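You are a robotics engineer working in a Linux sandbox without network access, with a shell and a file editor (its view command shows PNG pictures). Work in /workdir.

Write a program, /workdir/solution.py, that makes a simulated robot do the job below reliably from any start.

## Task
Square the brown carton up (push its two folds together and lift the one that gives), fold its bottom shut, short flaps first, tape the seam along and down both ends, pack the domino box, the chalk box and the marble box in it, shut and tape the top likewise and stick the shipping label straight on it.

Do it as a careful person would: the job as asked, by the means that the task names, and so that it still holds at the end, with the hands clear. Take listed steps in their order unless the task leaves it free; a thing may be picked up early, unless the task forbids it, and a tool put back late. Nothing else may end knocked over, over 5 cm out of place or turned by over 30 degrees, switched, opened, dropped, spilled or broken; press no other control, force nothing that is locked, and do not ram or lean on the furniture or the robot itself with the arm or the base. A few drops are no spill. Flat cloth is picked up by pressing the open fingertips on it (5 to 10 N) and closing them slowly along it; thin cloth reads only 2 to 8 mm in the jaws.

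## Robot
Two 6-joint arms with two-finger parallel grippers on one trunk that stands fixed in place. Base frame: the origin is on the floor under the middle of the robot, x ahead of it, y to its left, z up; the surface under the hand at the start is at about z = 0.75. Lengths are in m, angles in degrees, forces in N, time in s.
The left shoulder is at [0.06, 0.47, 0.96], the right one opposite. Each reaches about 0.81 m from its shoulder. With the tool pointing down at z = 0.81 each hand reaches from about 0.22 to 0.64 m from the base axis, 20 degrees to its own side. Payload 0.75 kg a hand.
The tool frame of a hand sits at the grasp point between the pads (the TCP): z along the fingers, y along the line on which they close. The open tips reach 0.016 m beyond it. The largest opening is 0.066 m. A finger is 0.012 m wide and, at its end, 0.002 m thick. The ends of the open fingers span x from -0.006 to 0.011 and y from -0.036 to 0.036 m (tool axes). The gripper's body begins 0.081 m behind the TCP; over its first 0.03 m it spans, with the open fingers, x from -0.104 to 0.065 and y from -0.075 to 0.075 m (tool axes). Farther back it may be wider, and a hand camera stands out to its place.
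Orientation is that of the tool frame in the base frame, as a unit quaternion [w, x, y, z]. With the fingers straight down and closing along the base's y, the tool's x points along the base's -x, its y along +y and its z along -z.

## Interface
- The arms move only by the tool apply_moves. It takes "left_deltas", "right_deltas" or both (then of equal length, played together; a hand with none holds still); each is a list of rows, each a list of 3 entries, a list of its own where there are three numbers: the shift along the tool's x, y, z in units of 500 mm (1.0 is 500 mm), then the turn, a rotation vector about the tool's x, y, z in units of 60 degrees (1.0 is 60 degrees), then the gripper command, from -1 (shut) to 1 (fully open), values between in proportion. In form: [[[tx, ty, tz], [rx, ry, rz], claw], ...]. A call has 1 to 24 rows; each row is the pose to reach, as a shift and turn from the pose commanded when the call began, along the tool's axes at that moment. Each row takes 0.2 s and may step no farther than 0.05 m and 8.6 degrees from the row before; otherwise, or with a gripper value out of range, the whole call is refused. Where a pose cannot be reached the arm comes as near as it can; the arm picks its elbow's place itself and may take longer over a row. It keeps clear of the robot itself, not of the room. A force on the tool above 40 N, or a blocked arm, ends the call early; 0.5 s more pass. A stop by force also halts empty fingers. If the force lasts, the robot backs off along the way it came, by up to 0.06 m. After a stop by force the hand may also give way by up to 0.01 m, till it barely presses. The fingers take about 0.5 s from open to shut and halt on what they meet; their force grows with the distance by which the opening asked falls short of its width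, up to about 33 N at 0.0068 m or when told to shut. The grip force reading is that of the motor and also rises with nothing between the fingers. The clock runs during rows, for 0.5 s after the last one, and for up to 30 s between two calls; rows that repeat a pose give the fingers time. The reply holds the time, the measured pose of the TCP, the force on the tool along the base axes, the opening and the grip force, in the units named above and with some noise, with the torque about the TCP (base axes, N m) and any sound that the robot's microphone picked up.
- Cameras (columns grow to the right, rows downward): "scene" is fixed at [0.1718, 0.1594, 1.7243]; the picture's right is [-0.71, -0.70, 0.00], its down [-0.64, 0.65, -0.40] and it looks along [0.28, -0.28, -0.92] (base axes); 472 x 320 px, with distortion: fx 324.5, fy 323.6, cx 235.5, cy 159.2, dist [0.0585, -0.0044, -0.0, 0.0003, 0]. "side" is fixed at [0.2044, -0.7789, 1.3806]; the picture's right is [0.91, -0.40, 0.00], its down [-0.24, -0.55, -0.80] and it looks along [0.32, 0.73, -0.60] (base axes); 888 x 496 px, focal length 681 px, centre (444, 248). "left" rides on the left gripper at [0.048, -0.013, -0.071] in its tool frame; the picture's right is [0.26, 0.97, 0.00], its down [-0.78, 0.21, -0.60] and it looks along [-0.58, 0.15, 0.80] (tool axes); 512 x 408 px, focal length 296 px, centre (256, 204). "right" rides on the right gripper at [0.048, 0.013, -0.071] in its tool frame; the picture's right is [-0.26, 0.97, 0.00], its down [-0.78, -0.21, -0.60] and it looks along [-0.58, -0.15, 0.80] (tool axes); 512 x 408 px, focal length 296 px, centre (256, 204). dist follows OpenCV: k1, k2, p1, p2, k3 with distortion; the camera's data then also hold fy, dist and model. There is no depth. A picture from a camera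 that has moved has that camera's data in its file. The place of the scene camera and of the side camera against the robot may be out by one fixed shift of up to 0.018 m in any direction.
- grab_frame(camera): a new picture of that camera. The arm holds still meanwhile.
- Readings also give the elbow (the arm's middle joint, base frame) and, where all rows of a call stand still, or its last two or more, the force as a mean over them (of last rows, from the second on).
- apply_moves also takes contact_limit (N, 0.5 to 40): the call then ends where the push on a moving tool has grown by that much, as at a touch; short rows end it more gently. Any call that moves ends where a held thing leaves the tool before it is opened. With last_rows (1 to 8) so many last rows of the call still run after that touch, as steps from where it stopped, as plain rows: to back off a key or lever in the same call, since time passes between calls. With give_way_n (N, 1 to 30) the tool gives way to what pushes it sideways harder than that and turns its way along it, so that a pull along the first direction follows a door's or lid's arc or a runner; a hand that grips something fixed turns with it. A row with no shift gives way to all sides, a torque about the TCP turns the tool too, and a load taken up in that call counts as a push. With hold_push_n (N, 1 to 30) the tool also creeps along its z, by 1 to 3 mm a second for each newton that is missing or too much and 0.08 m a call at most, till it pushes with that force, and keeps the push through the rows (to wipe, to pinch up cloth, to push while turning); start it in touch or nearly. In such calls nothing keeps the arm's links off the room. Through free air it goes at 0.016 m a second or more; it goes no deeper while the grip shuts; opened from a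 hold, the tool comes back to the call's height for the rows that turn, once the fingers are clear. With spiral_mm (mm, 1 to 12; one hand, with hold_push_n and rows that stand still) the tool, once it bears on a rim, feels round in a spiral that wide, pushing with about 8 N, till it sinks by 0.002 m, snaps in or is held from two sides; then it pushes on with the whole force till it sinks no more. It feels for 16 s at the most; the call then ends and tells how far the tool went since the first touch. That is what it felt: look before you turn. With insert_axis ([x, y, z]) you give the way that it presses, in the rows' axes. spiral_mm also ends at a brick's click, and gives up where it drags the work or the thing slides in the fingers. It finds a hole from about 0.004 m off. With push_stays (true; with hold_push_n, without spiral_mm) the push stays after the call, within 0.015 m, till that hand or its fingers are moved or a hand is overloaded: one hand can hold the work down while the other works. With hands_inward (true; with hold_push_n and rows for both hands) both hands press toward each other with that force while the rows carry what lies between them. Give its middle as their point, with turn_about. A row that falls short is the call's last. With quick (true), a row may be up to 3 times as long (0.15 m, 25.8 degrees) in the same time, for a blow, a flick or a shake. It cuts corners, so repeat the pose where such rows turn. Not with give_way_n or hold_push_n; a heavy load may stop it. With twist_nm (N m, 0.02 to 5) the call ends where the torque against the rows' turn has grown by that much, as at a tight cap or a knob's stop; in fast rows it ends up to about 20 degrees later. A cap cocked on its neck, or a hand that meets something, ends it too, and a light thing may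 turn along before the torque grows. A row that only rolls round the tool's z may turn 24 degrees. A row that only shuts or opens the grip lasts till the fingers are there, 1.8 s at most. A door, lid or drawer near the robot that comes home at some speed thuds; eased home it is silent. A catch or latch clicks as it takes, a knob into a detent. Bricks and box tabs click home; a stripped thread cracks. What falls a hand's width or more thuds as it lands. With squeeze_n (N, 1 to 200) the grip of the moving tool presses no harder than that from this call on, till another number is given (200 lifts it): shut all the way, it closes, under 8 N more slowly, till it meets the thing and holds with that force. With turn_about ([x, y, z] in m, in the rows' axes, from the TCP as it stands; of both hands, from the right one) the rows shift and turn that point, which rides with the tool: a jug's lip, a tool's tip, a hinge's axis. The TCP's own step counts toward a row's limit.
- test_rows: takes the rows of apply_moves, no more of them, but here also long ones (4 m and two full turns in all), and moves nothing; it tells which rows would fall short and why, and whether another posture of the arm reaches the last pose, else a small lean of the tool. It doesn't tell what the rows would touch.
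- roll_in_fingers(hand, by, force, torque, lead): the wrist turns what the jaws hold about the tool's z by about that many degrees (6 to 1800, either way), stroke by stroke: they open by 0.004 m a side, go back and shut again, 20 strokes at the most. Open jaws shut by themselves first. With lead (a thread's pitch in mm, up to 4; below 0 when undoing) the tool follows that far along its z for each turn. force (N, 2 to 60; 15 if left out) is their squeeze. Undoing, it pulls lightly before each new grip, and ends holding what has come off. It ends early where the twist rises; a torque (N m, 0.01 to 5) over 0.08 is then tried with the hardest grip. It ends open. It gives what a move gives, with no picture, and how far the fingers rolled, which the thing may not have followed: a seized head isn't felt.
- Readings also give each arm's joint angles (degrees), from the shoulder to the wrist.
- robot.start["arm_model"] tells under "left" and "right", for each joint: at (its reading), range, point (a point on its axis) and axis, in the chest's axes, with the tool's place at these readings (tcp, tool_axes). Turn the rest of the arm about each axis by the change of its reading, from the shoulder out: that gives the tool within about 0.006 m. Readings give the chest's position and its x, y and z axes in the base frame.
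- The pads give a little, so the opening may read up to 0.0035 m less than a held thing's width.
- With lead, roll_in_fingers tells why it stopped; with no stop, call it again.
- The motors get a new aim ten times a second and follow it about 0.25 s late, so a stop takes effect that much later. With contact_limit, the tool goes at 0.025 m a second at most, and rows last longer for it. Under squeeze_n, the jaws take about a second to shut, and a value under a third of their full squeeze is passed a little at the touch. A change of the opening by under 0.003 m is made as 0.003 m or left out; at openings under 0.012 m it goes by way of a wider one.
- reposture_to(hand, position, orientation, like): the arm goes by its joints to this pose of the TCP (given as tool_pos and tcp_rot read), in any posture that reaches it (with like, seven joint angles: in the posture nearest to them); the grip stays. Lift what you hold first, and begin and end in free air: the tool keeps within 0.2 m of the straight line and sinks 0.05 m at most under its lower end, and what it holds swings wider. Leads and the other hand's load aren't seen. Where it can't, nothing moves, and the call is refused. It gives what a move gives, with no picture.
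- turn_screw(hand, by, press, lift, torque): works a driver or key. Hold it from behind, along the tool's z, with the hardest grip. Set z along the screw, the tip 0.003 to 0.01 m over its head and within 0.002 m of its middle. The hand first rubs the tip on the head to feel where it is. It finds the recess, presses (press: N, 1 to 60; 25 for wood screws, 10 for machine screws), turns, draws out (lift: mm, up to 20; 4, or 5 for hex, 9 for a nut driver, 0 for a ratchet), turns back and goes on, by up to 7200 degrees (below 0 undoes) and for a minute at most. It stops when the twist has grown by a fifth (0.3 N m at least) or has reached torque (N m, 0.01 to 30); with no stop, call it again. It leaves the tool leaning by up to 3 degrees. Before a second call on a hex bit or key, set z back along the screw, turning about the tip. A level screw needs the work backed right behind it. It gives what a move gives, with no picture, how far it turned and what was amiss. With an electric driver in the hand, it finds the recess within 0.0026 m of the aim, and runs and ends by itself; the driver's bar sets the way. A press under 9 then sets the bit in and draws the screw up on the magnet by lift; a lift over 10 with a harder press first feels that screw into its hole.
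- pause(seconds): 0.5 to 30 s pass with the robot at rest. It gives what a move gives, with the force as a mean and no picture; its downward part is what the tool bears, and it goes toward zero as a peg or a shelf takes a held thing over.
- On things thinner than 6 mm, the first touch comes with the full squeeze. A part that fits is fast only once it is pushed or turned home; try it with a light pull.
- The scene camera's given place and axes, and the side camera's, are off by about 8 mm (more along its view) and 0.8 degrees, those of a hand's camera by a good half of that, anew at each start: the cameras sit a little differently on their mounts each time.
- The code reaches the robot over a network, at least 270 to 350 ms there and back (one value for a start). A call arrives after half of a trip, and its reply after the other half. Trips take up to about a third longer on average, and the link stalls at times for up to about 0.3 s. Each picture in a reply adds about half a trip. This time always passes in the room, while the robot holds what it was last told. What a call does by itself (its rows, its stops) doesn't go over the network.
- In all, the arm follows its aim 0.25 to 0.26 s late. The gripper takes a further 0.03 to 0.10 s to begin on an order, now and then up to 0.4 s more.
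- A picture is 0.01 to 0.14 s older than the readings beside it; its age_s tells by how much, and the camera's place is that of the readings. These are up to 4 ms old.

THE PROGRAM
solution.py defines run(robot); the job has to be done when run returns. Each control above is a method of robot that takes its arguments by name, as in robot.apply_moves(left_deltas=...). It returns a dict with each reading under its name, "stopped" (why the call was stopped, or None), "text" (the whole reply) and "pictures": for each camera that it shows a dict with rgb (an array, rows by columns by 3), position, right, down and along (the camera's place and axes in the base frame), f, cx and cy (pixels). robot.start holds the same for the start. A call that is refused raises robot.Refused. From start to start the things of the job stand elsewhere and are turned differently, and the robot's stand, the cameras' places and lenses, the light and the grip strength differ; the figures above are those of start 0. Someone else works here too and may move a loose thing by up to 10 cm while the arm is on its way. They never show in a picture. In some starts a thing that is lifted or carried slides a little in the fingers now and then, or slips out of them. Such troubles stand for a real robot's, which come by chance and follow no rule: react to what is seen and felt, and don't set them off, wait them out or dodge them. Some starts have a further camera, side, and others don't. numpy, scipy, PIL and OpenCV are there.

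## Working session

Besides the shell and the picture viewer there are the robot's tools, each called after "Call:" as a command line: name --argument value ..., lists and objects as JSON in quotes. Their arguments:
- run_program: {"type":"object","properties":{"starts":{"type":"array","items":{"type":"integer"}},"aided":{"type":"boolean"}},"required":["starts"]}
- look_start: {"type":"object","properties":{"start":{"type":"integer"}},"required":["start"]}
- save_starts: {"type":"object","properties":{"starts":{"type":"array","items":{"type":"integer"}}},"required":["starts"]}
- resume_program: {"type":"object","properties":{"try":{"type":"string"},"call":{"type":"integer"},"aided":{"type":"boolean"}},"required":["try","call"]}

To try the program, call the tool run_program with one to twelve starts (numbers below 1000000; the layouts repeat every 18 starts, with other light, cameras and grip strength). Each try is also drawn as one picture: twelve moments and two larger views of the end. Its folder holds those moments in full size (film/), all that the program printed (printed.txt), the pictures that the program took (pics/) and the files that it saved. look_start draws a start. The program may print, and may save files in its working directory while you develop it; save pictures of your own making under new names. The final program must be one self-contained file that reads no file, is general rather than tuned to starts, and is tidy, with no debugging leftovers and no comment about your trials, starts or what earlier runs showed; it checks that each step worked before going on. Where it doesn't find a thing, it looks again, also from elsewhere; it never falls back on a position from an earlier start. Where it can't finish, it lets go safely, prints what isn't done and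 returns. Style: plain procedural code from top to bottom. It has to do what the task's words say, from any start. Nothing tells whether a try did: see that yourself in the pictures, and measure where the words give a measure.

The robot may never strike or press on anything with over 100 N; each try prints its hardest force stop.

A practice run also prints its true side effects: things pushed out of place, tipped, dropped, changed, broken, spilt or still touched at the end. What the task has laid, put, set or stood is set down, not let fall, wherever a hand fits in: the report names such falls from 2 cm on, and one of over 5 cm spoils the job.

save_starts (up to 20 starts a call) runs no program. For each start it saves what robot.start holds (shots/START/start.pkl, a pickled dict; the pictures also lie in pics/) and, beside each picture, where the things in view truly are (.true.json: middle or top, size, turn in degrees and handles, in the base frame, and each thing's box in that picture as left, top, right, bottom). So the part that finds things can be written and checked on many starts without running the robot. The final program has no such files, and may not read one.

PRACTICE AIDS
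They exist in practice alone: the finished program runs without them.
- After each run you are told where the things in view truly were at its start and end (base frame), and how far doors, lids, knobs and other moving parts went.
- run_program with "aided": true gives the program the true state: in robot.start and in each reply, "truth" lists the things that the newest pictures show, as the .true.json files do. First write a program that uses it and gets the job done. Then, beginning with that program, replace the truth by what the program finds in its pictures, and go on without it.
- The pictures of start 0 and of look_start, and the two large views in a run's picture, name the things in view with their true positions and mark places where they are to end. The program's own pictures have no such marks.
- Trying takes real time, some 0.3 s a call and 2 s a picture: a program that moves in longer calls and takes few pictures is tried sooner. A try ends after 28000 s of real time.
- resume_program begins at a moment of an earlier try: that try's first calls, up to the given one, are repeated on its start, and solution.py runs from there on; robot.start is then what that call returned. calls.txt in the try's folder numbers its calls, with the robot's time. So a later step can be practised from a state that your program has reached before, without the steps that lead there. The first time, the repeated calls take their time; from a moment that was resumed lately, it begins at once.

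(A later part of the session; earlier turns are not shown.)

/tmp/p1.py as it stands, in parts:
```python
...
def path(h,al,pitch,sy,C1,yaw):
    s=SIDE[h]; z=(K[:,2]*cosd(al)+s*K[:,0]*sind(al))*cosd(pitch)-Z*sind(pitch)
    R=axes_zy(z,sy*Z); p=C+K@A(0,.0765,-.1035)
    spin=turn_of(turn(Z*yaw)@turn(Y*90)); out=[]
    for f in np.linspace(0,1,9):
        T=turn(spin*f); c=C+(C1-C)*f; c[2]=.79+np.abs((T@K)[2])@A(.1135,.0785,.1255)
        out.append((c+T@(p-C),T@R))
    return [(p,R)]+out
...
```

```bash
cd /workdir && cat src/c_room.py src/f_look.py
```

```text
# ---------------------------------------------------------------- room to move

def block(centre, size, R=np.eye(3)):
    return np.array(centre, float), R, np.array(size, float) / 2


def outline(low, high, spacing=0.022):
    """Points along the edges of a box."""
    lines = [np.linspace(a, b, int(abs(b - a) / spacing) + 2) for a, b in zip(low, high)]
    grid = np.stack(np.meshgrid(*lines, indexing='ij'), -1).reshape(-1, 3)
    return grid[((grid == np.array(low)) | (grid == np.array(high))).sum(1) >= 2]


TRUNK = [block([-0.07, 0, 0.80], [0.5, 1.4, 0.06]), block([0, 0, 1.3], [0.07, 0.07, 1.0])]
HOUSING = np.vstack([outline([-0.017, -0.075, -0.097], [0.017, 0.075, -0.078]),
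                     outline([0.02, -0.03, -0.092], [0.068, 0.03, -0.068]),
                     outline([-0.104, -0.026, -0.14], [-0.035, 0.026, -0.09]),
                     outline([-0.035, -0.028, -0.24], [0.028, 0.028, -0.1], 0.035)])
FINGER = np.array([[x, y, z] for z, xs, ys in ((0.016, (-0.003, 0.008), (0.002,)), (-0.003, (-0.01, 0.013), (0, 0.01)),
                                               (-0.022, (-0.018, 0.019), (0, 0.018)), (-0.04, (-0.025, 0.025), (0.005, 0.025)),
                                               (-0.06, (-0.025, 0.025), (0.005, 0.03))) for x in xs for y in ys])
FINGER_ROOT = np.array([[-0.03, 0.0, -0.085], [-0.03, 0.05, -0.085], [0.02, 0.04, -0.05]])
PARKED = {'left': np.array([25.0, -25, 125, 0, 75, 20]), 'right': np.array([25.0, -25, 125, 0, 75, 20])}


def gripper_points(width):
    finger = FINGER + [0, width / 2, 0]
    return np.vstack([finger, finger * [1, -1, 1], HOUSING])


def body(hand, q, grip=None):
    """Points on a hand, its forearm and what it holds, with a radius for each."""
    elbow, wrist, p, R = links(hand, q)
    points = gripper_points(gap(hand) if grip is None else (grip + 1) * 0.033)
    points = p + (points if S[hand]['load'] is None else np.vstack([points, S[hand]['load']])) @ R.T
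    return np.vstack([points, np.linspace(wrist, elbow, 9)]), np.r_[np.zeros(len(points)), np.full(9, 0.045)]


def room(*without):
    """The blocks of everything known to stand around."""
    boxes = TRUNK + [block([0.7, 0, S['table'] - 0.05], [1.2, 2, 0.1])] * ('table' not in without)
    return boxes + [box for name in S['things'] if name not in without for box in shape_at(name)[1]]


def clearance(solid, boxes):
    """The smallest distance of a body from the blocks; below zero where it is in one."""
    centres, axes, halves = map(np.array, zip(*boxes))
    d = np.abs((solid[0] - centres[:, None]) @ axes) - halves[:, None]
    return float((np.linalg.norm(np.maximum(d, 0), axis=-1) + np.minimum(d.max(-1), 0) - solid[1]).min())


def apart(a, b):
    return float((cdist(a[0], b[0]) - a[1][:, None] - b[1]).min())


def joint_way(hand, poses, first):
    """Joint angles along the poses, beginning in the posture nearest to `first`; None where there is no such way."""
    way, q = [], first
    for target in poses:
        q = inverse(hand, target[0], target[1], near=q, margin=4)
        if q is None or (way and np.abs(q - way[-1]).max() > 110):
            return None
        way.append(q)
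    return np.array(way)


def ease(way):
    """Degrees that a way keeps from the joints' ends and from a straight wrist or elbow."""
    return float(min((way - LIMITS[:, 0]).min(), (LIMITS[:, 1] - way).min(), np.abs(way[:, 4]).min() - 12,
                     way[:, 2].min() - 25))


def postures(hand, poses):
    """The ways along the poses with the wrist bent either way."""
    ways = {bend: joint_way(hand, poses, np.array([0, 0, 0, 0, 900 * bend, 0])) for bend in (1, -1)}
    return [way for bend, way in ways.items() if way is not None and (bend * way[:, 4] > 12).all()]


def effort(a, b):
    """About the seconds that it takes from one set of joint angles to another."""
    return np.linalg.norm((a - b) * [1.4, 1.4, 1.2, 0.7, 0.9, 0.7], axis=-1) / 40


def rate(hand, poses, boxes, wanted=0.02):
    """The best posture for a list of poses: what speaks against it (infinite if it cannot be done), and its joint angles."""
    best = np.inf, None
    for way in postures(hand, poses):
        free = min(clearance(body(hand, q, target[2] if len(target) > 2 else None), boxes) for q, target in zip(way, poses))
        cost = (4 * ramp(ease(way), 16, -8) ** 2 + 6 * max(0, 1 - free / wanted) ** 2 + 0.04 * effort(way[0], S[hand]['aim'])
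                + 0.2 * (way[0, 4] * S[hand]['aim'][4] < 0))
        if free > 0 and cost < best[0]:
            best = cost, way
    return best


def choose(hand, options, poses_of, boxes, wanted=0.02):
    """Out of (cost, option) pairs the option whose poses suit the arm best, with its joint angles."""
    best = np.inf, None, None
    for price, option in sorted(options, key=lambda pair: pair[0]):
        if price < best[0]:
            cost, way = rate(hand, poses_of(option), boxes, wanted)
            best = min(best, (price + cost, option, way), key=lambda entry: entry[0])
    if best[2] is None:
        raise Failed(f'the {hand} arm has no room or no reach')
    return best[1:]


def route(hand, goal, grip):
    """Joint angles to pass on a free way to the goal; None if there is none. The wrist flips only by itself."""
    start, boxes, other = S[hand]['aim'], room(), body(OTHER[hand], joints(OTHER[hand]))

    def free(q):
        solid = body(hand, q, grip)
        return min(clearance(solid, boxes), apart(solid, other) - 0.01)

    def passable(a, b):
        return all(free(q) > min(0.03, *(room_there + 0.05 * effort(q, end) for end, room_there in ends)) - 0.004
                   for q in np.linspace(a, b, int(effort(a, b) * 14) + 2))

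    ends, nodes, flips = [(q, free(q)) for q in (start, goal)], [start, goal], []
    if start[4] * goal[4] > 0 and passable(start, goal):
        return [goal]
    for q in (start, goal):
        p, R = forward(hand, q)
        nodes += [inverse(hand, p + by * far, R, q, 6) for by in (Z, -R[:, 2], Z - R[:, 2]) for far in (0.05, 0.11)]
    nodes = nodes[:2] + [q for q in nodes[2:] if q is not None and abs(q[4]) > 16]
    random = np.random.default_rng(0)
    for k in range(500):
        q = start + (goal - start) * random.uniform() + random.normal([0, -15, 5, 0, 0, 0], 12 + k / 15)
        q = np.clip(q, LIMITS[:, 0] + 12, LIMITS[:, 1] - 12)
        q[4] = 18 if start[4] * goal[4] < 0 and k % 2 else q[4]
        if len(nodes) < 120 and abs(q[4]) >= 18 and q[2] > 35 and free(q) > 0.04:
            flips += [len(nodes)] if q[4] == 18 else []
            nodes += [q, q * [1, 1, 1, 1, -1, 1]] if q[4] == 18 else [q]
    nodes = np.array(nodes)
    cost = np.where(nodes[:, None, 4] * nodes[:, 4] > 0, effort(nodes[:, None], nodes) + 0.3, 0)
    for k in flips:
        cost[k, k + 1] = cost[k + 1, k] = 1
    passed = set()
    for _ in range(600):
        before, path = dijkstra(cost, indices=0, return_predecessors=True)[1], [1]
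        if before[1] < 0:
            return None
        while path[0]:
            path.insert(0, before[path[0]])
        for a, b in zip(path, path[1:]):
            if (a, b) not in passed and not passable(nodes[a], nodes[b]):
                cost[a, b] = cost[b, a] = 0
                break
            passed.add((a, b))
        else:
            return list(nodes[path[1:]])


def travel(hand, goal, grip=None):
    """Take an arm to the joint angles `goal`, clear of everything known. An idle other arm may have to give way."""
    other = OTHER[hand]
    for _ in range(3):
        way = route(hand, goal, grip)
        if way is None and not S[other]['push'].any() and S[other]['load'] is None:
            swing_joints(other, route(other, PARKED[other], None) or [])
            way = route(hand, goal, grip)
        check(way, f'the {hand} arm finds no free way')
        if swing_joints(hand, way, grip) and np.abs(joints(hand) - goal).max() < 12:
            return
        sync(hand)
    raise Failed(f'the {hand} arm is held up on its way')


def park(hand):
    travel(hand, PARKED[hand])


def make_room(hand, way):
    """Park the other arm if it stands near the way of this one."""
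    other = body(OTHER[hand], joints(OTHER[hand]))
    if min(apart(body(hand, q), other) for q in way) < 0.05:
        park(OTHER[hand])


# ---------------------------------------------------------------- looking

def look(hand, points, far=0.3, lean=30, side=None):
    """A picture of points from about `far`, `lean` degrees from straight above them, if given toward `side`."""
    other, boxes, middle = body(OTHER[hand], joints(OTHER[hand])), room(), points.mean(0)
    mount_p, mount_R = S[hand]['mount']
    options = []
    for slant in range(0, 81, 16):
        for azimuth in range(0, 360 if slant else 1, 30):
            way = heading(azimuth) * sind(slant) + Z * cosd(slant)
            sight = np.linspace(middle + way * 0.1, middle + way * far, 8)
            price = ((slant - lean) / 30) ** 2 + (0 if side is None else 2 * (1 - heading(azimuth) @ side))
            price += 3 * (apart((sight, np.zeros(8)), other) < 0.05) + 3 * (clearance((sight, 0), boxes) < 0.01)
            for roll, scale in product(range(0, 360, 30), (1, 0.8)):
                view = dict(S[hand]['view'], p=middle + way * far * scale, R=axes_zy(-way, heading(roll)) @ turn(X * -9))
                target = (*placed(view['p'], view['R'] @ mount_R.T, mount_p), 1.0)
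                q = inverse(hand, *target[:2], near=S[hand]['aim'], margin=8)
                if q is not None and apart(body(hand, q, 1.0), other) > 0.05:
                    missed = 1 - sample(view['free'], project(view, points)).mean()
                    options.append((price + 6 * missed + 2 * (1 - scale) + 0.1 * effort(q, S[hand]['aim']), target))
    _, way = choose(hand, options, lambda target: [target], boxes, 0.04)
    travel(hand, way[0], 1.0)
    return still_picture(hand)


def points_of(name):
    return shape_at(name)[0][:, 0]


def still_picture(hand):
    """A picture once the arm has come to rest."""
    call('pause', seconds=0.5)
    return picture(hand)


def nearer_hand(points):
    return 'left' if points[:, 1].mean() > -0.05 else 'right'


def find(name):
    """Look for a box, the label or the gun: first where it was last seen, then all over the table."""
    side = 1 - 2 * (name == 'gun')
    places = [points_of(name)] if name in S['things'] else []
    places += [np.array([[x, sign * y, S['table'] + 0.04]]) for sign in (side, -side)
               for x, y in ((0.45, 0.35), (0.45, 0.1), (0.3, 0.3), (0.45, 0.6), (0.6, 0.3))]
    shots = []
    for points in places:
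        shots.append(look(nearer_hand(points), points, 0.33, 10))
        if locate(name, shots):
            shots.append(look(nearer_hand(points_of(name)), points_of(name), 0.28, 20))
            if locate(name, shots[-2:]):
                return
    raise Failed(f'the {name} was not found')


def find_large(name, shots, guess, yaws, steps, bare=0.0):
    """Find the flat carton or the stand by their edges, with more pictures if need be."""
    model = model_of(name)
    for hand in (*HANDS, None):
        places = edge_places(best_shots(shots, model(guess), 5), model, guess, yaws, 0.18, 5, bare)
        x, strength, total = best_fit(name, shots, places, steps)
        if strength > 0.8 and total > 150:
            S['things'][name] = x
            return
        if hand:
            shots = shots + [look(hand, model(guess)[0][::4, 0], 0.4)]
    raise Failed(f'the {name} was not found')


def survey():
    """Calibrate the arms and find all things of the job, and the bare part of the table."""
    shots = calibrate()
    S['table'] += float(np.median([S['things'][name][2] - BOARD - S['table'] for name in TOPS if locate(name, shots)] or [0]))
    bare = cv2.morphologyEx((colour_map(shots, WOOD, S['table']) > 0.4).astype(np.uint8), cv2.MORPH_CLOSE, np.ones((3, 3)))
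    S['bare'] = cv2.distanceTransform(bare, cv2.DIST_L2, 3) * CELL
    find_large('stand', shots, np.array([0.7, -0.15, S['table'], 0]), (-8, 0, 8), [0.001, 0.001, 0, 0.4])
    find_large('carton', shots, np.r_[0.42, -0.18, S['table'] + 0.006, 90, 0, 90, 2, np.zeros(8)], range(48, 136, 6),
               [0.001, 0.001, 0, 0.3] + [0] * 11, 0.085)
    for name in TOPS:
        if name not in S['things']:
            find(name)


def flap_angle(shots, x, k, angles):
    """The angle at which one flap of the carton agrees best with the pictures; in doubt the expected one."""
    steps, scores = [slopes(shot, 1.6) for shot in shots], []
    for angle in angles:
        blocks = moved((np.zeros(3), carton_blocks(np.r_[x[:k], angle, x[k + 1:]])), x[:3], carton_axes(x))[1]
        shape = block_edges(blocks[k - NEAR + 4]), blocks
        found = [edge_strength(shot, step, project(shot, shape[0][in_sight(shot, shape)])) for shot, step in zip(shots, steps)]
        scores.append(sum((strength - 0.6 * seen).sum() for strength, seen in found))
    return angles[int(np.argmax(scores - 14 * ramp(np.abs(angles - x[k]), 3, 24)))]


def see_carton(hands=HANDS, flaps=(), shear=False, guesses=()):
    """Look at the carton and correct its place, the angles of the given flaps and, if asked, that of its walls."""
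    model, x = model_of('carton'), S['things']['carton']
    points = points_of('carton')[::6]
    steps = np.r_[0.001, 0.001, 0.0004, 0.4, 0, 0, 0.6 * shear, [1.0 * (k in flaps) for k in range(NEAR, NEAR + 8)]]
    shots = [look(hand, points, 0.4, 32, unit([-0.3, -SIDE[hand], 0])) for hand in hands]
    for side in (-X, None, None):
        places = [x, *guesses] + edge_places(shots, model, x, x[YAW] + np.arange(-18, 19, 6), 0.12, 3)
        found = best_fit('carton', shots, places, steps)[0]
        for k in flaps:
            found[k] = flap_angle(shots, found, k, np.arange(-72, 112, 3))
        found, strength, total = refine(shots, model, found, steps, others_than('carton'), (1.6, 1.2, 0.9))
        if strength > 0.9 and total > 100:
            S['things']['carton'] = found
            return shots
        shots.append(look(hands[len(shots) % len(hands)], points, 0.42, 10 * len(shots), side))
    raise Failed('the carton was not seen where it should be')


def still_there(name, hands):
    """Check from where the hands are that a thing has not moved, and correct its place. If it has, find it anew."""
    x, model, shots = S['things'][name], model_of(name), [still_picture(hand) for hand in hands]
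    steps = np.r_[0.001, 0.001, 0, 0.4, np.zeros(len(x) - 4)]
    found, strength, _ = best_fit(name, shots, [x], steps)
    rival = best_fit(name, shots, edge_places(shots, model, x, x[YAW] + np.arange(-12, 13, 6), 0.1, 3), steps)[1]
    near = norm(found[:2] - x[:2]) < 0.008 and abs(found[YAW] - x[YAW]) < 5
    if near and strength > max(0.9 if name == 'carton' else 1.6, 0.85 * rival):
        S['things'][name] = found
        return True
    if name == 'carton':
        see_carton()
    else:
        find(name)
    return False


def approach(hand, options, poses_of):
    """Take a hand to the first pose of the option that suits its arm best; the earlier ones are preferred."""
    option, way = choose(hand, [(0.15 * k, option) for k, option in enumerate(options)], poses_of, room('carton'))
    travel(hand, way[0], poses_of(option)[0][2])
    return option


def reach_for(name, hand, options, poses_of):
    """Take a hand to the first pose of the best (cost, option) pair that `options` gives, with the thing in its place."""
    for _ in range(4):
        option, way = choose(hand, options(), poses_of, room(name))
        make_room(hand, way)
        travel(hand, way[0], poses_of(option)[0][2])
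        if still_there(name, [hand]):
            break
    return option
```

```bash
cd /workdir && cat src/e_things.py src/i_fold.py; grep -l "lay_tape\|rolling" dev/*.py | head -30; grep -c rip runs/*/trace.txt | grep -v ":0"
```

```text
# ---------------------------------------------------------------- the things of the job

BOARD = 0.006       # the thickness of the boards that things lie on
WOOD = 32           # the hue of the table and of card
ITEMS = {'domino box': (0.14, 0.05, 0.034), 'chalk box': (0.09, 0.054, 0.028), 'marble box': (0.055, 0.055, 0.045)}
LABEL = np.array([0.057, 0.038, 0.075])         # half its length, half its width, its height on the feeder
ROLL, ROLLER, HANDLE = np.array([[0, 0, 0.029], [0.104, -0.06, 0.029], [-0.127, -0.0255, 0.029]])      # on the lying gun


def rectangle(x0, x1, y0, y1, z):
    return line_edges((x0, y0, z), (x1, y0, z), (x1, y1, z), (x0, y1, z), (x0, y0, z))


SHAPES = {name: shape_of([block(Z * size[2] / 2, size)]) for name, size in ITEMS.items()}
SHAPES['label'] = (np.concatenate([rectangle(-LABEL[0], LABEL[0], -LABEL[1], LABEL[1], LABEL[2]),
                                   rectangle(-0.024, 0.082, -0.057, 0.057, 0.073)[::2]]
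                                  + [line_edges((x, y * 0.039, 0.074), (x, y * 0.049, 0.074))
                                     for x in (-0.0325, -0.025) for y in (1, -1)]),
                   [block([0.03, 0, 0.0365], [0.106, 0.116, 0.073]), block([-0.028, 0, 0.072], [0.058, 0.076, 0.002])])
SHAPES['gun'] = (np.concatenate([block_edges(block(HANDLE, [0.13, 0.0215, 0.027])), ring_edges(ROLL + Z * 0.023, 0.0545, 24),
                                 ring_edges(ROLL + Z * 0.023, 0.038, 20), ring_edges(ROLLER + Z * 0.023, 0.013, 8)]),
                 [block(HANDLE, [0.13, 0.0215, 0.027]), block(ROLLER - Z * 0.004, [0.026, 0.026, 0.05])]
                 + [block(ROLL - Z * 0.004, [0.1, 0.042, 0.05], about_z(a)) for a in (0, 45, 90, 135)])
SHAPES['stand'] = shape_of([block(about_y(30) @ [0.002, 0, 0.1535], [0.004, 0.425, 0.307], about_y(30))])
TOPS = {        # hue, height, patches of that hue, the turn after which these look alike, and after which the thing does
    'domino box': (124, 0.034, [(0, 0, 0.14, 0.05)], 180, 180),
    'chalk box': (214, 0.028, [(0, 0, 0.09, 0.054)], 180, 180),
    'marble box': (272, 0.045, [(0, 0, 0.055, 0.055)], 90, 90),
    'label': (None, LABEL[2], [(0, 0, 0.114, 0.076)], 180, 360),
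    'gun': (0, 0.047, [(0, 0, 0.068, 0.068), (*HANDLE[:2], 0.13, 0.024)], 360, 360)}

# A thing's place is (x, y, z, yaw). The carton's goes on: pitch, roll, the angle between its walls, and the
# angles of its flaps (near, far, left, right; upper end first), counted inward from straight.
YAW, PITCH, TILT, SHEAR, NEAR, FAR, LEFT, RIGHT = range(3, 11)
LONG, WIDE, HIGH, FLAP, CARD = 0.11, 0.075, 0.0505, 0.075, 0.0035        # the first three are halves


def carton_axes(x):
    return about_z(x[YAW]) @ about_y(x[PITCH]) @ turn(X * x[TILT])


def carton_blocks(x):
    """Four walls and eight flaps about the carton's middle, with x along the long walls and z along the folds."""
    side = heading(180 - x[SHEAR])
    out = np.cross(side, Z)
    walls, flaps = [], []
    for end in (1, -1):
        for middle, normal, half, high in ((-X * LONG, -out, WIDE, HIGH - CARD), (X * LONG, out, WIDE, HIGH - CARD),
                                           (side * WIDE, Y, LONG, HIGH), (-side * WIDE, -Y, LONG, HIGH)):
            middle, along, angle = middle + normal * CARD / 2, np.cross(Z, normal), x[NEAR + len(flaps)]
            way = end * Z * cosd(angle) - normal * sind(angle)
            flaps.append(block(middle + end * Z * high + way * FLAP / 2, [CARD, 2 * half - 0.003, FLAP],
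                               np.column_stack([np.cross(along, way), along, way])))
            walls.append(block(middle, [CARD, 2 * half, 2 * high], np.column_stack([normal, along, Z])))
    return walls[:4] + flaps


def model_of(name):
    """The function that gives a thing's shape from its place."""
    if name == 'carton':
        return lambda x: moved(shape_of(carton_blocks(x)), x[:3], carton_axes(x))
    return lambda x: moved(SHAPES[name], x[:3], about_z(x[YAW]))


def shape_at(name):
    return model_of(name)(S['things'][name])


def others_than(name):
    return [box for other in S['things'] if other != name for box in shape_at(other)[1]]


def best_fit(name, shots, guesses, steps):
    """The fit with most edge strength from several guesses: place, mean strength, total strength."""
    model, others = model_of(name), others_than(name)
    fits = [refine(best_shots(shots, model(guess), 6), model, guess, steps, others, (3, 1.6)) for guess in guesses]
    if not fits:
        return None, 0, 0
    x = max(fits, key=lambda fit: fit[1] * fit[2])[0]
    return refine(best_shots(shots, model(x), 6), model, x, steps, others, (1.6, 1.2, 0.9))


def locate(name, shots):
    """Find a box, the label or the gun in pictures. True, with its place noted, if it is there."""
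    hue, top, patches, alike, same = TOPS[name]
    z = S['things'][name][2] if name in S['things'] else S['table'] + BOARD
    model, guesses = model_of(name), []
    for x, y, yaw in colour_places(shots, hue, z + top, patches, range(0, alike, 10), 3):
        for guess in np.array([[x, y, z, yaw + more] for more in range(0, same, alike)]):
            guesses += edge_places(best_shots(shots, model(guess), 4), model, guess, guess[YAW] + np.arange(-24, 25, 4), 0.008, 2)
    x, strength, total = best_fit(name, shots, guesses, [0.001, 0.001, 0.0005, 0.8])
    if strength > 1.9 and total > 30:
        S['things'][name] = x
        return True
    return False


# ---------------------------------------------------------------- folding the flaps

FLANK = np.array([0.0075, 0, TIP])      # the lower edge of the fingertips of a leaning hand


def seam():
    """The upright carton's middle, the way along its seam toward the robot, and the way across it to the left."""
    x = S['things']['carton']
    return x[:3], -heading(x[YAW]), heading(x[YAW] + 90)


def outward(k):
    return heading(S['things']['carton'][YAW] + (180, 0, 90, -90)[k - NEAR])


def on_flap(k, angle, far, off=0.002):
    """The point `far` from the fold of a flap that stands at `angle`, and `off` outside its middle plane."""
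    out = outward(k)
    hinge = seam()[0] + (out * (WIDE + CARD / 2) + Z * HIGH if k >= LEFT else out * (LONG + CARD / 2) + Z * (HIGH - CARD))
    return hinge + (Z * cosd(angle) - out * sind(angle)) * far + (out * cosd(angle) + Z * sind(angle)) * off


def leaning(near, left):
    """The direction of fingers whose hand leans by these angles toward the carton's near end and to its left."""
    _, t, w = seam()
    return unit(-t * np.tan(np.radians(near)) - w * np.tan(np.radians(left)) - Z)


def note_flaps(**angles):
    for k, name in enumerate(('near', 'far', 'left', 'right'), NEAR):
        S['things']['carton'][k] = angles.get(name, S['things']['carton'][k])


def on_short_flaps(angle, left=0):
    """The shut left hand on the near flap, and the far finger of the open right hand on the far flap."""
    _, t, w = seam()
    push = {k: -(outward(k) * cosd(angle) + Z * sind(angle)) * 3 * ramp(angle, 0, 30) for k in (NEAR, FAR)}
    near = placed(on_flap(NEAR, angle, 0.056 - 0.016 * ramp(angle, 50, 100)) + w * 0.018, axes_zx(leaning(46, left), -Z), FLANK)
    far = placed(on_flap(FAR, angle, 0.056) + w * 0.018, axes_zy(leaning(-8 - 12 * ramp(angle, 20, 90), -15), t), (0.0025, -0.033, TIP))
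    return dict(left=(*near, -1.0, push[NEAR]), right=(*far, 1.0, push[FAR]))


def astride(near, left, up, force=0.0):
    """The open right hand with the tip of its near finger at this place over the middle of the carton's top."""
    middle, t, w = seam()
    point = middle + t * near + w * left + Z * (HIGH + up)
    return (*placed(point, axes_zy(leaning(-20, -15), t), (0.0025, 0.034, TIP)), 1.0, -Z * force)


def on_edge(k, angle, near, azimuth, lean, force):
    """A shut hand that bears down on the edge of a long flap with the flank of its fingers, from that flap's side.

    The fingers do not slip there, whereas the carton would slide away from a push on the flap's face."""
    t = seam()[1]
    R = axes_zx(-(outward(k) * cosd(azimuth) + t * sind(azimuth)) * sind(lean) - Z * cosd(lean), -Z)
    return (*placed(on_flap(k, angle, FLAP) + t * near, R, FLANK + [0.0066, 0, -0.022]), -1.0, force)


def on_long_flap(k, angle, azimuth):
    """The left hand folding the left flap, or the right hand folding the right one till its tips are on the left one."""
    force = -np.interp(angle, (-25, 0), (2.5, 5)) * (Z + outward(k) * 0.3 * ramp(angle, 70, 45))
    if k == LEFT:
        return on_edge(k, angle, 0.087, azimuth, 90 - 14 * ramp(angle, 45, 70), force)
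    return on_edge(k, angle, -0.045, azimuth, 90 - 33 * ramp(angle, 30, 78), force - Z * 3 * ramp(angle, 72, 84))


def pressing(near, left, R, width=0.0):
    """A hand with these axes that presses on the carton's top at this place from its middle."""
    middle, t, w = seam()
    return (*placed(middle + t * near + w * left + Z * (HIGH + 0.002), R, FLANK), claw(width), -Z * 12)


def from_left(azimuths, leans):
    """Axes of the left hand leaning to the left, and turned by an azimuth toward the carton's near end."""
    _, t, w = seam()
    return [axes_zx(-(w * cosd(a) + t * sind(a)) * sind(lean) - Z * cosd(lean), -Z) for a, lean in product(azimuths, leans)]


def check_bearing(hand):
    """A hand that presses on the carton sinks far if it has missed it, and stays high if something is in the way."""
    check(abs(pose(hand)[0][2] - aim(hand)[0][2]) < 0.008, f'the {hand} hand does not bear on the carton as it should')


def set_on(hand, target):
    """Lower a hand from above on to what it is to press, and press."""
    move(**{hand: shifted(target, Z * 0.008)}, step=0.02)
    move(**{hand: target[:3]}, step=0.004)
    move(**{hand: target}, hold=2)
    check_bearing(hand)


def press(hand, targets):
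    """Bring a hand over the target that suits it best and press there."""
    set_on(hand, approach(hand, targets, lambda target: [shifted(target, Z * 0.045), target]))


def lift_off(hand, by=Z * 0.045):
    """Ease a hand's push and take it away."""
    follow(**{hand: between(aim(hand), shifted(aim(hand), Z * 0.012), 4) + between(shifted(aim(hand), Z * 0.012), shifted(aim(hand), by), 4)})


def fold_short_flaps():
    """Fold both short flaps in, and keep them down with the right hand."""
    first = min(-15, *S['things']['carton'][NEAR:LEFT] - 12)
    approach('right', [0], lambda _: [shifted(on_short_flaps(first)['right'], Z * 0.04), astride(0.047, 0.01, 0)])
    left = approach('left', (0, 12, 24), lambda left: [shifted(on_short_flaps(first, left)['left'], Z * 0.05 + seam()[1] * 0.02),
                                                       on_short_flaps(50, left)['left'], on_short_flaps(100, left)['left']])
    move(**on_short_flaps(first, left), step=0.02)
    sweep(lambda angle: on_short_flaps(angle, left), first, 100, 4.5, hold=1)
    move(right=astride(0.03, 0.014, 0.0025, 3), step=0.005)
    move(right=astride(0.047, 0.01, -0.0145, 5.5), step=0.005, hold=1)
    note_flaps(near=90, far=90)
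    shift('left', Z * 0.09 + seam()[1] * 0.07)


def fold_long_flap(hand, k, azimuths, goal):
    """Set a hand on a long flap and fold it to an angle. Gives the function for that hand's further poses."""
    first = S['things']['carton'][k]
    azimuth = approach(hand, azimuths, lambda azimuth: [shifted(on_long_flap(k, first, azimuth), Z * 0.04)]
                       + [on_long_flap(k, angle, azimuth) for angle in (first, 45, 70, 85)])

    def poses_at(angle):
        return {hand: on_long_flap(k, angle, azimuth)}

    set_on(hand, poses_at(first)[hand])
    sweep(poses_at, first, goal, 4, hold=1)
    check_bearing(hand)
    return poses_at


def fold_long_flaps():
    """Fold the left flap and then the right one over the short ones. The hands take turns in holding them down."""
    w = seam()[2]
    poses_at = fold_long_flap('left', LEFT, (33, 20, 8), 42)
    move(right=astride(0.045, 0.002, 0.01), step=0.006)
    move(right=astride(0.03, -0.004, 0.06), step=0.012)
    move(right=astride(0, -0.02, 0.12))
    sweep(poses_at, 42, 86, 4, hold=1)
    note_flaps(left=90)
    press('right', [pressing(-0.055, 0.035, axes_zy(leaning(-6, left), w)) for left in (0, -8)])
    lift_off('left')
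    press('left', [pressing(0.045, 0.03, R) for R in from_left((25, 12, 38), (48, 40))])
    lift_off('right')
    fold_long_flap('right', RIGHT, (0, -15, 15), 84)
    note_flaps(right=90)
    lift_off('left')
    press('left', [pressing(0.068, 0, R, 0.036 / abs(R[:, 1] @ w)) for R in from_left((55, 70, 42), (45, 35, 55))])
    lift_off('right')
dev/e45.py
dev/e46.py
dev/e49.py
dev/e52.py
runs/063_start2/trace.txt:2
runs/064_start2/trace.txt:3
runs/066_start2/trace.txt:1
runs/070_start2/trace.txt:7
runs/071_start2/trace.txt:10
runs/072_start2/trace.txt:16
runs/073_start2/trace.txt:2
```

```bash
cd /workdir && grep -l "heard: rip" runs/*/printed.txt runs/*/trace.txt 2>/dev/null; ls runs | tr '\n' ' '; ls dev; sed -n 1,200p runs/070_start2/calls.txt | sed -n 140,152p | cut -c1-200
```

```text
runs/046_start1/printed.txt
runs/048_start1/printed.txt
runs/052_start1/printed.txt
runs/053_start1/printed.txt
runs/055_start1/printed.txt
runs/070_start2/trace.txt
runs/073_start2/trace.txt
002_start1 003_start1 004_start1 005_start1 006_start1 006_start19 007_start1 007_start19 008_start1 008_start19 008_start7 009_start0 009_start1 009_start7 010_start7 011_start7 012_start7 013_start1 014_start1 015_start1 016_start1 017_start1 018_start1 019_start1 020_start1 021_start1 022_start1 023_start1 024_start1 025_start1 026_start1 027_start1 028_start1 029_start1 030_start1 031_start1 032_start1 033_start1 034_start1 035_start1 036_start1 037_start1 038_start1 039_start1 040_start1 041_start1 042_start1 043_start1 044_start1 045_start1 046_start1 047_start1 048_start1 049_start1 050_start1 051_start1 052_start1 053_start1 054_start1 055_start1 056_start1 057_start1 058_start1 059_start1 060_start2 060_start3 060_start4 060_start5 060_start6 060_start8 061_start0 061_start1 061_start4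 061_start5 062_start0 062_start1 062_start2 062_start4 063_start0 063_start1 063_start2 064_start2 065_start2 066_start2 067_start2 068_start2 069_start2 070_start2 071_start2 072_start2 073_start2 NOTES.md
all.txt
ba1.py
ba2.py
ba3.py
crop.py
dbg.py
dbg_old.py
design.py
dry.py
e1.py
e10.py
e11.py
e12.py
e13.py
e14.py
e15.py
e16.py
e17.py
e18.py
e19.py
e2.py
e20.py
e21.py
e22.py
e23.py
e24.py
e25.py
e26.py
e27.py
e28.py
e29.py
e3.py
e30.py
e31.py
e32.py
e33.py
e34.py
e35.py
e36.py
e37.py
e38.py
e39.py
e4.py
e40.py
e41.py
e42.py
e43.py
e44.py
e45.py
e46.py
e47.py
e48.py
e49.py
e5.py
e50.py
e51.py
e52.py
e6.py
e7.py
e8.py
e9.py
kin.py
lay.py
lib0.py
mk.sh
mocks.py
mont.py
mosaic0.py
t.py
tr.sh
u.py
vis0.py
140 318.0 s reposture_to
141 320.9 s apply_moves
142 321.3 s grab_frame
143 323.1 s apply_moves
144 325.6 s apply_moves
145 327.9 s apply_moves
146 330.6 s apply_moves
147 332.4 s apply_moves
148 335.3 s apply_moves
149 337.2 s apply_moves
150 342.1 s apply_moves
151 344.6 s apply_moves
152 347.6 s apply_moves
```

```bash
cd /workdir && cat dev/u.py; python - <<'E'
import json
d=json.load(open('shots/2/pics/000_scene.true.json')) if __import__('os').path.exists('shots/2/pics/000_scene.true.json') else None
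print(d)
E
ls shots/2 shots/2/pics
```

```text
import os,sys
for f in sorted(os.listdir('/workdir/src')):
    if f.endswith('.py') and f[0]!='z': exec(open('/workdir/src/'+f).read())
import pickle,glob
np.set_printoptions(precision=4, suppress=True, linewidth=170)
def A(*v): return np.array(v,float)
def shots_of(run): return [pickle.load(open(f,'rb')) for f in sorted(glob.glob(f'/workdir/runs/{run}/shot_*.pkl'))]
def state(run,name):
    a,b=pickle.load(open(f'/workdir/runs/{run}/state_{name}.pkl','rb')); S.update(a); return b
def rect(s,O,a,b,na,nb,res):
    i,j=np.meshgrid(np.arange(na),np.arange(nb)); m=project(s,O+i[...,None]*res*a+j[...,None]*res*b).astype(np.float32)
    return cv2.remap(s['rgb'],m[...,0],m[...,1],cv2.INTER_CUBIC)
def save(ims,cols=None,name='a'):
    cols=cols or len(ims); H=max(i.shape[0] for i in ims); W=max(i.shape[1] for i in ims); M=np.zeros(((len(ims)+cols-1)//cols*H,cols*W,3),np.uint8)
    for k,i in enumerate(ims):
        if i.ndim==2: i=np.dstack([i]*3)
        M[k//cols*H:k//cols*H+i.shape[0],k%cols*W:k%cols*W+i.shape[1]]=i
    cv2.imwrite(f'/workdir/v/{name}.png',M[:,:,::-1])
import json
def layout(k):
    T={}
    for f in sorted(glob.glob(f'/workdir/shots/{k}/pics/*.true.json')):
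        for t in json.load(open(f))['things']: T.setdefault(t['name'],t)
    return T
def draw(shot,shapes,others=(),scale=1.0,mask=True):
    im=shot['rgb'].copy()
    if mask: im[free_view(shot)==0]//=2
    im=cv2.resize(im,None,fx=scale,fy=scale,interpolation=cv2.INTER_CUBIC)
    for sh,col in zip(shapes,[(255,0,255),(0,255,255),(255,255,0),(0,0,255)]*5):
        for a,b in (project(shot,sh[0][in_sight(shot,sh,others)])+.5)*scale-.5:
            if max(abs(a).max(),abs(b).max())<3000: cv2.line(im,tuple((a*16).astype(int)),tuple(((a+(b-a)*.5)*16).astype(int)),col,1,cv2.LINE_AA,4)
    return im
def finger_masks(s):
    p,R=s['tool']; f=FINGER+[0,s['gap']/2,0]; return [p+f@R.T,p+(f*[1,-1,1])@R.T]
{'time_s': 0.0, 'things': [{'name': 'brown carton', 'centre': [0.44, -0.13, 0.752], 'size': [0.22, 0.101, 0.004], 'yaw': -105.0, 'tilt': 0, 'foot_top_z': [0.75, 0.753]}, {'name': 'domino box', 'centre': [0.317, 0.127, 0.773], 'size': [0.14, 0.05, 0.034], 'yaw': -94.0, 'tilt': 0, 'foot_top_z': [0.756, 0.79], 'box': [89, 90, 125, 149]}, {'name': 'brown carton inside', 'top': [0.397, -0.118, 0.828], 'size': [0.208, 0.138], 'yaw': -105.0}, {'name': 'chalk box', 'centre': [0.407, 0.101, 0.77], 'size': [0.09, 0.054, 0.028], 'yaw': -87.0, 'tilt': 0, 'foot_top_z': [0.756, 0.784], 'box': [133, 87, 176, 121]}, {'name': 'marble box', 'centre': [0.414, 0.21, 0.778], 'size': [0.055, 0.055, 0.045], 'yaw': -83.0, 'tilt': 0, 'foot_top_z': [0.756, 0.801], 'box': [111, 54, 148, 91]}, {'name': 'shipping label', 'centre': [0.532, 0.123, 0.831], 'size': [0.076, 0.114, 0.0], 'yaw': -91.0, 'tilt': 0, 'foot_top_z': [0.83, 0.832], 'box': [160, 36, 219, 85]}, {'name': 'brown carton front bottom flap', 'centre': [0.354, -0.106, 0.752], 'handles': [[0.335, -0.064, 0.752]], 'moves': 'turns', 'axis': [0.26,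 0.96, 0.0], 'pivot': [0.391, -0.116, 0.752], 'now': 0.0, 'shut_open': [90.0, 0.0], 'box': [175, 199, 210, 215]}, {'name': 'brown carton left bottom flap', 'centre': [0.367, -0.073, 0.758], 'handles': [[0.332, -0.088, 0.759]], 'moves': 'turns', 'axis': [-0.26, -0.96, 0.03], 'pivot': [0.404, -0.083, 0.758], 'now': 0.0, 'shut_open': [90.0, 0.0], 'box': [164, 144, 211, 212]}, {'name': 'brown carton back bottom flap', 'centre': [0.314, -0.251, 0.761], 'handles': [[0.276, -0.277, 0.761]], 'moves': 'turns', 'axis': [-0.26, -0.96, 0.0], 'pivot': [0.351, -0.261, 0.761], 'now': 0.0, 'shut_open': [90.0, 0.0], 'box': [178, 202, 249, 312]}, {'name': 'brown carton left wall', 'centre': [0.449, -0.096, 0.758], 'moves': 'turns', 'axis': [-0.96, 0.26, 0.0], 'pivot': [0.429, -0.168, 0.759], 'now': 2.0, 'shut_open': [90.0, 0.0], 'box': [188, 128, 252, 199]}, {'name': 'black packing board', 'centre': [0.433, 0.16, 0.753], 'size': [0.24, 0.4, 0.006], 'yaw': -91.0, 'tilt': 0, 'foot_top_z': [0.75, 0.756], 'box': [51, 14, 246, 164]}, {'name': 'brown carton back wall', 'centre': [0.4, -0.274, 0.761], 'moves': 'turns', 'axis': [-0.96, 0.26, 0.0], 'pivot': [0.371, -0.38, 0.759], 'now': 178.0, 'shut_open': [90.0, 0.0], 'box': [210, 183, 295, 299]}, {'name': 'brown carton left top flap', 'centre': [0.531, -0.118, 0.758], 'handles': [[0.56, -0.126, 0.758]], 'moves': 'turns', 'axis': [0.26, 0.96, -0.03], 'pivot': [0.494, -0.108, 0.758], 'now': 0.0, 'shut_open': [90.0, 0.0], 'box': [227, 118, 282, 183]}, {'name': 'brown carton front top flap', 'centre': [0.525, -0.153, 0.752], 'handles': [[0.554, -0.161, 0.752]], 'moves': 'turns', 'axis': [-0.26, -0.96, 0.0], 'pivot': [0.488, -0.143, 0.752], 'now': 0.0, 'shut_open': [90.0, 0.0], 'box': [252, 118, 283, 185]}, {'name': 'label feeder', 'centre': [0.558,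 0.123, 0.793], 'size': [0.12, 0.118, 0.075], 'yaw': -91.0, 'tilt': 0, 'foot_top_z': [0.756, 0.831], 'box': [166, 25, 235, 99]}, {'name': 'brown carton back top flap', 'centre': [0.486, -0.298, 0.761], 'handles': [[0.514, -0.306, 0.761]], 'moves': 'turns', 'axis': [0.26, 0.96, 0.0], 'pivot': [0.449, -0.288, 0.761], 'now': 0.0, 'shut_open': [90.0, 0.0], 'box': [253, 173, 327, 277]}]}
shots/2:
pics
start.pkl

shots/2/pics:
000_left.json
000_left.png
000_left.true.json
000_right.json
000_right.png
000_right.true.json
000_scene.json
000_scene.png
000_scene.true.json
000_side.json
000_side.png
000_side.true.json
```

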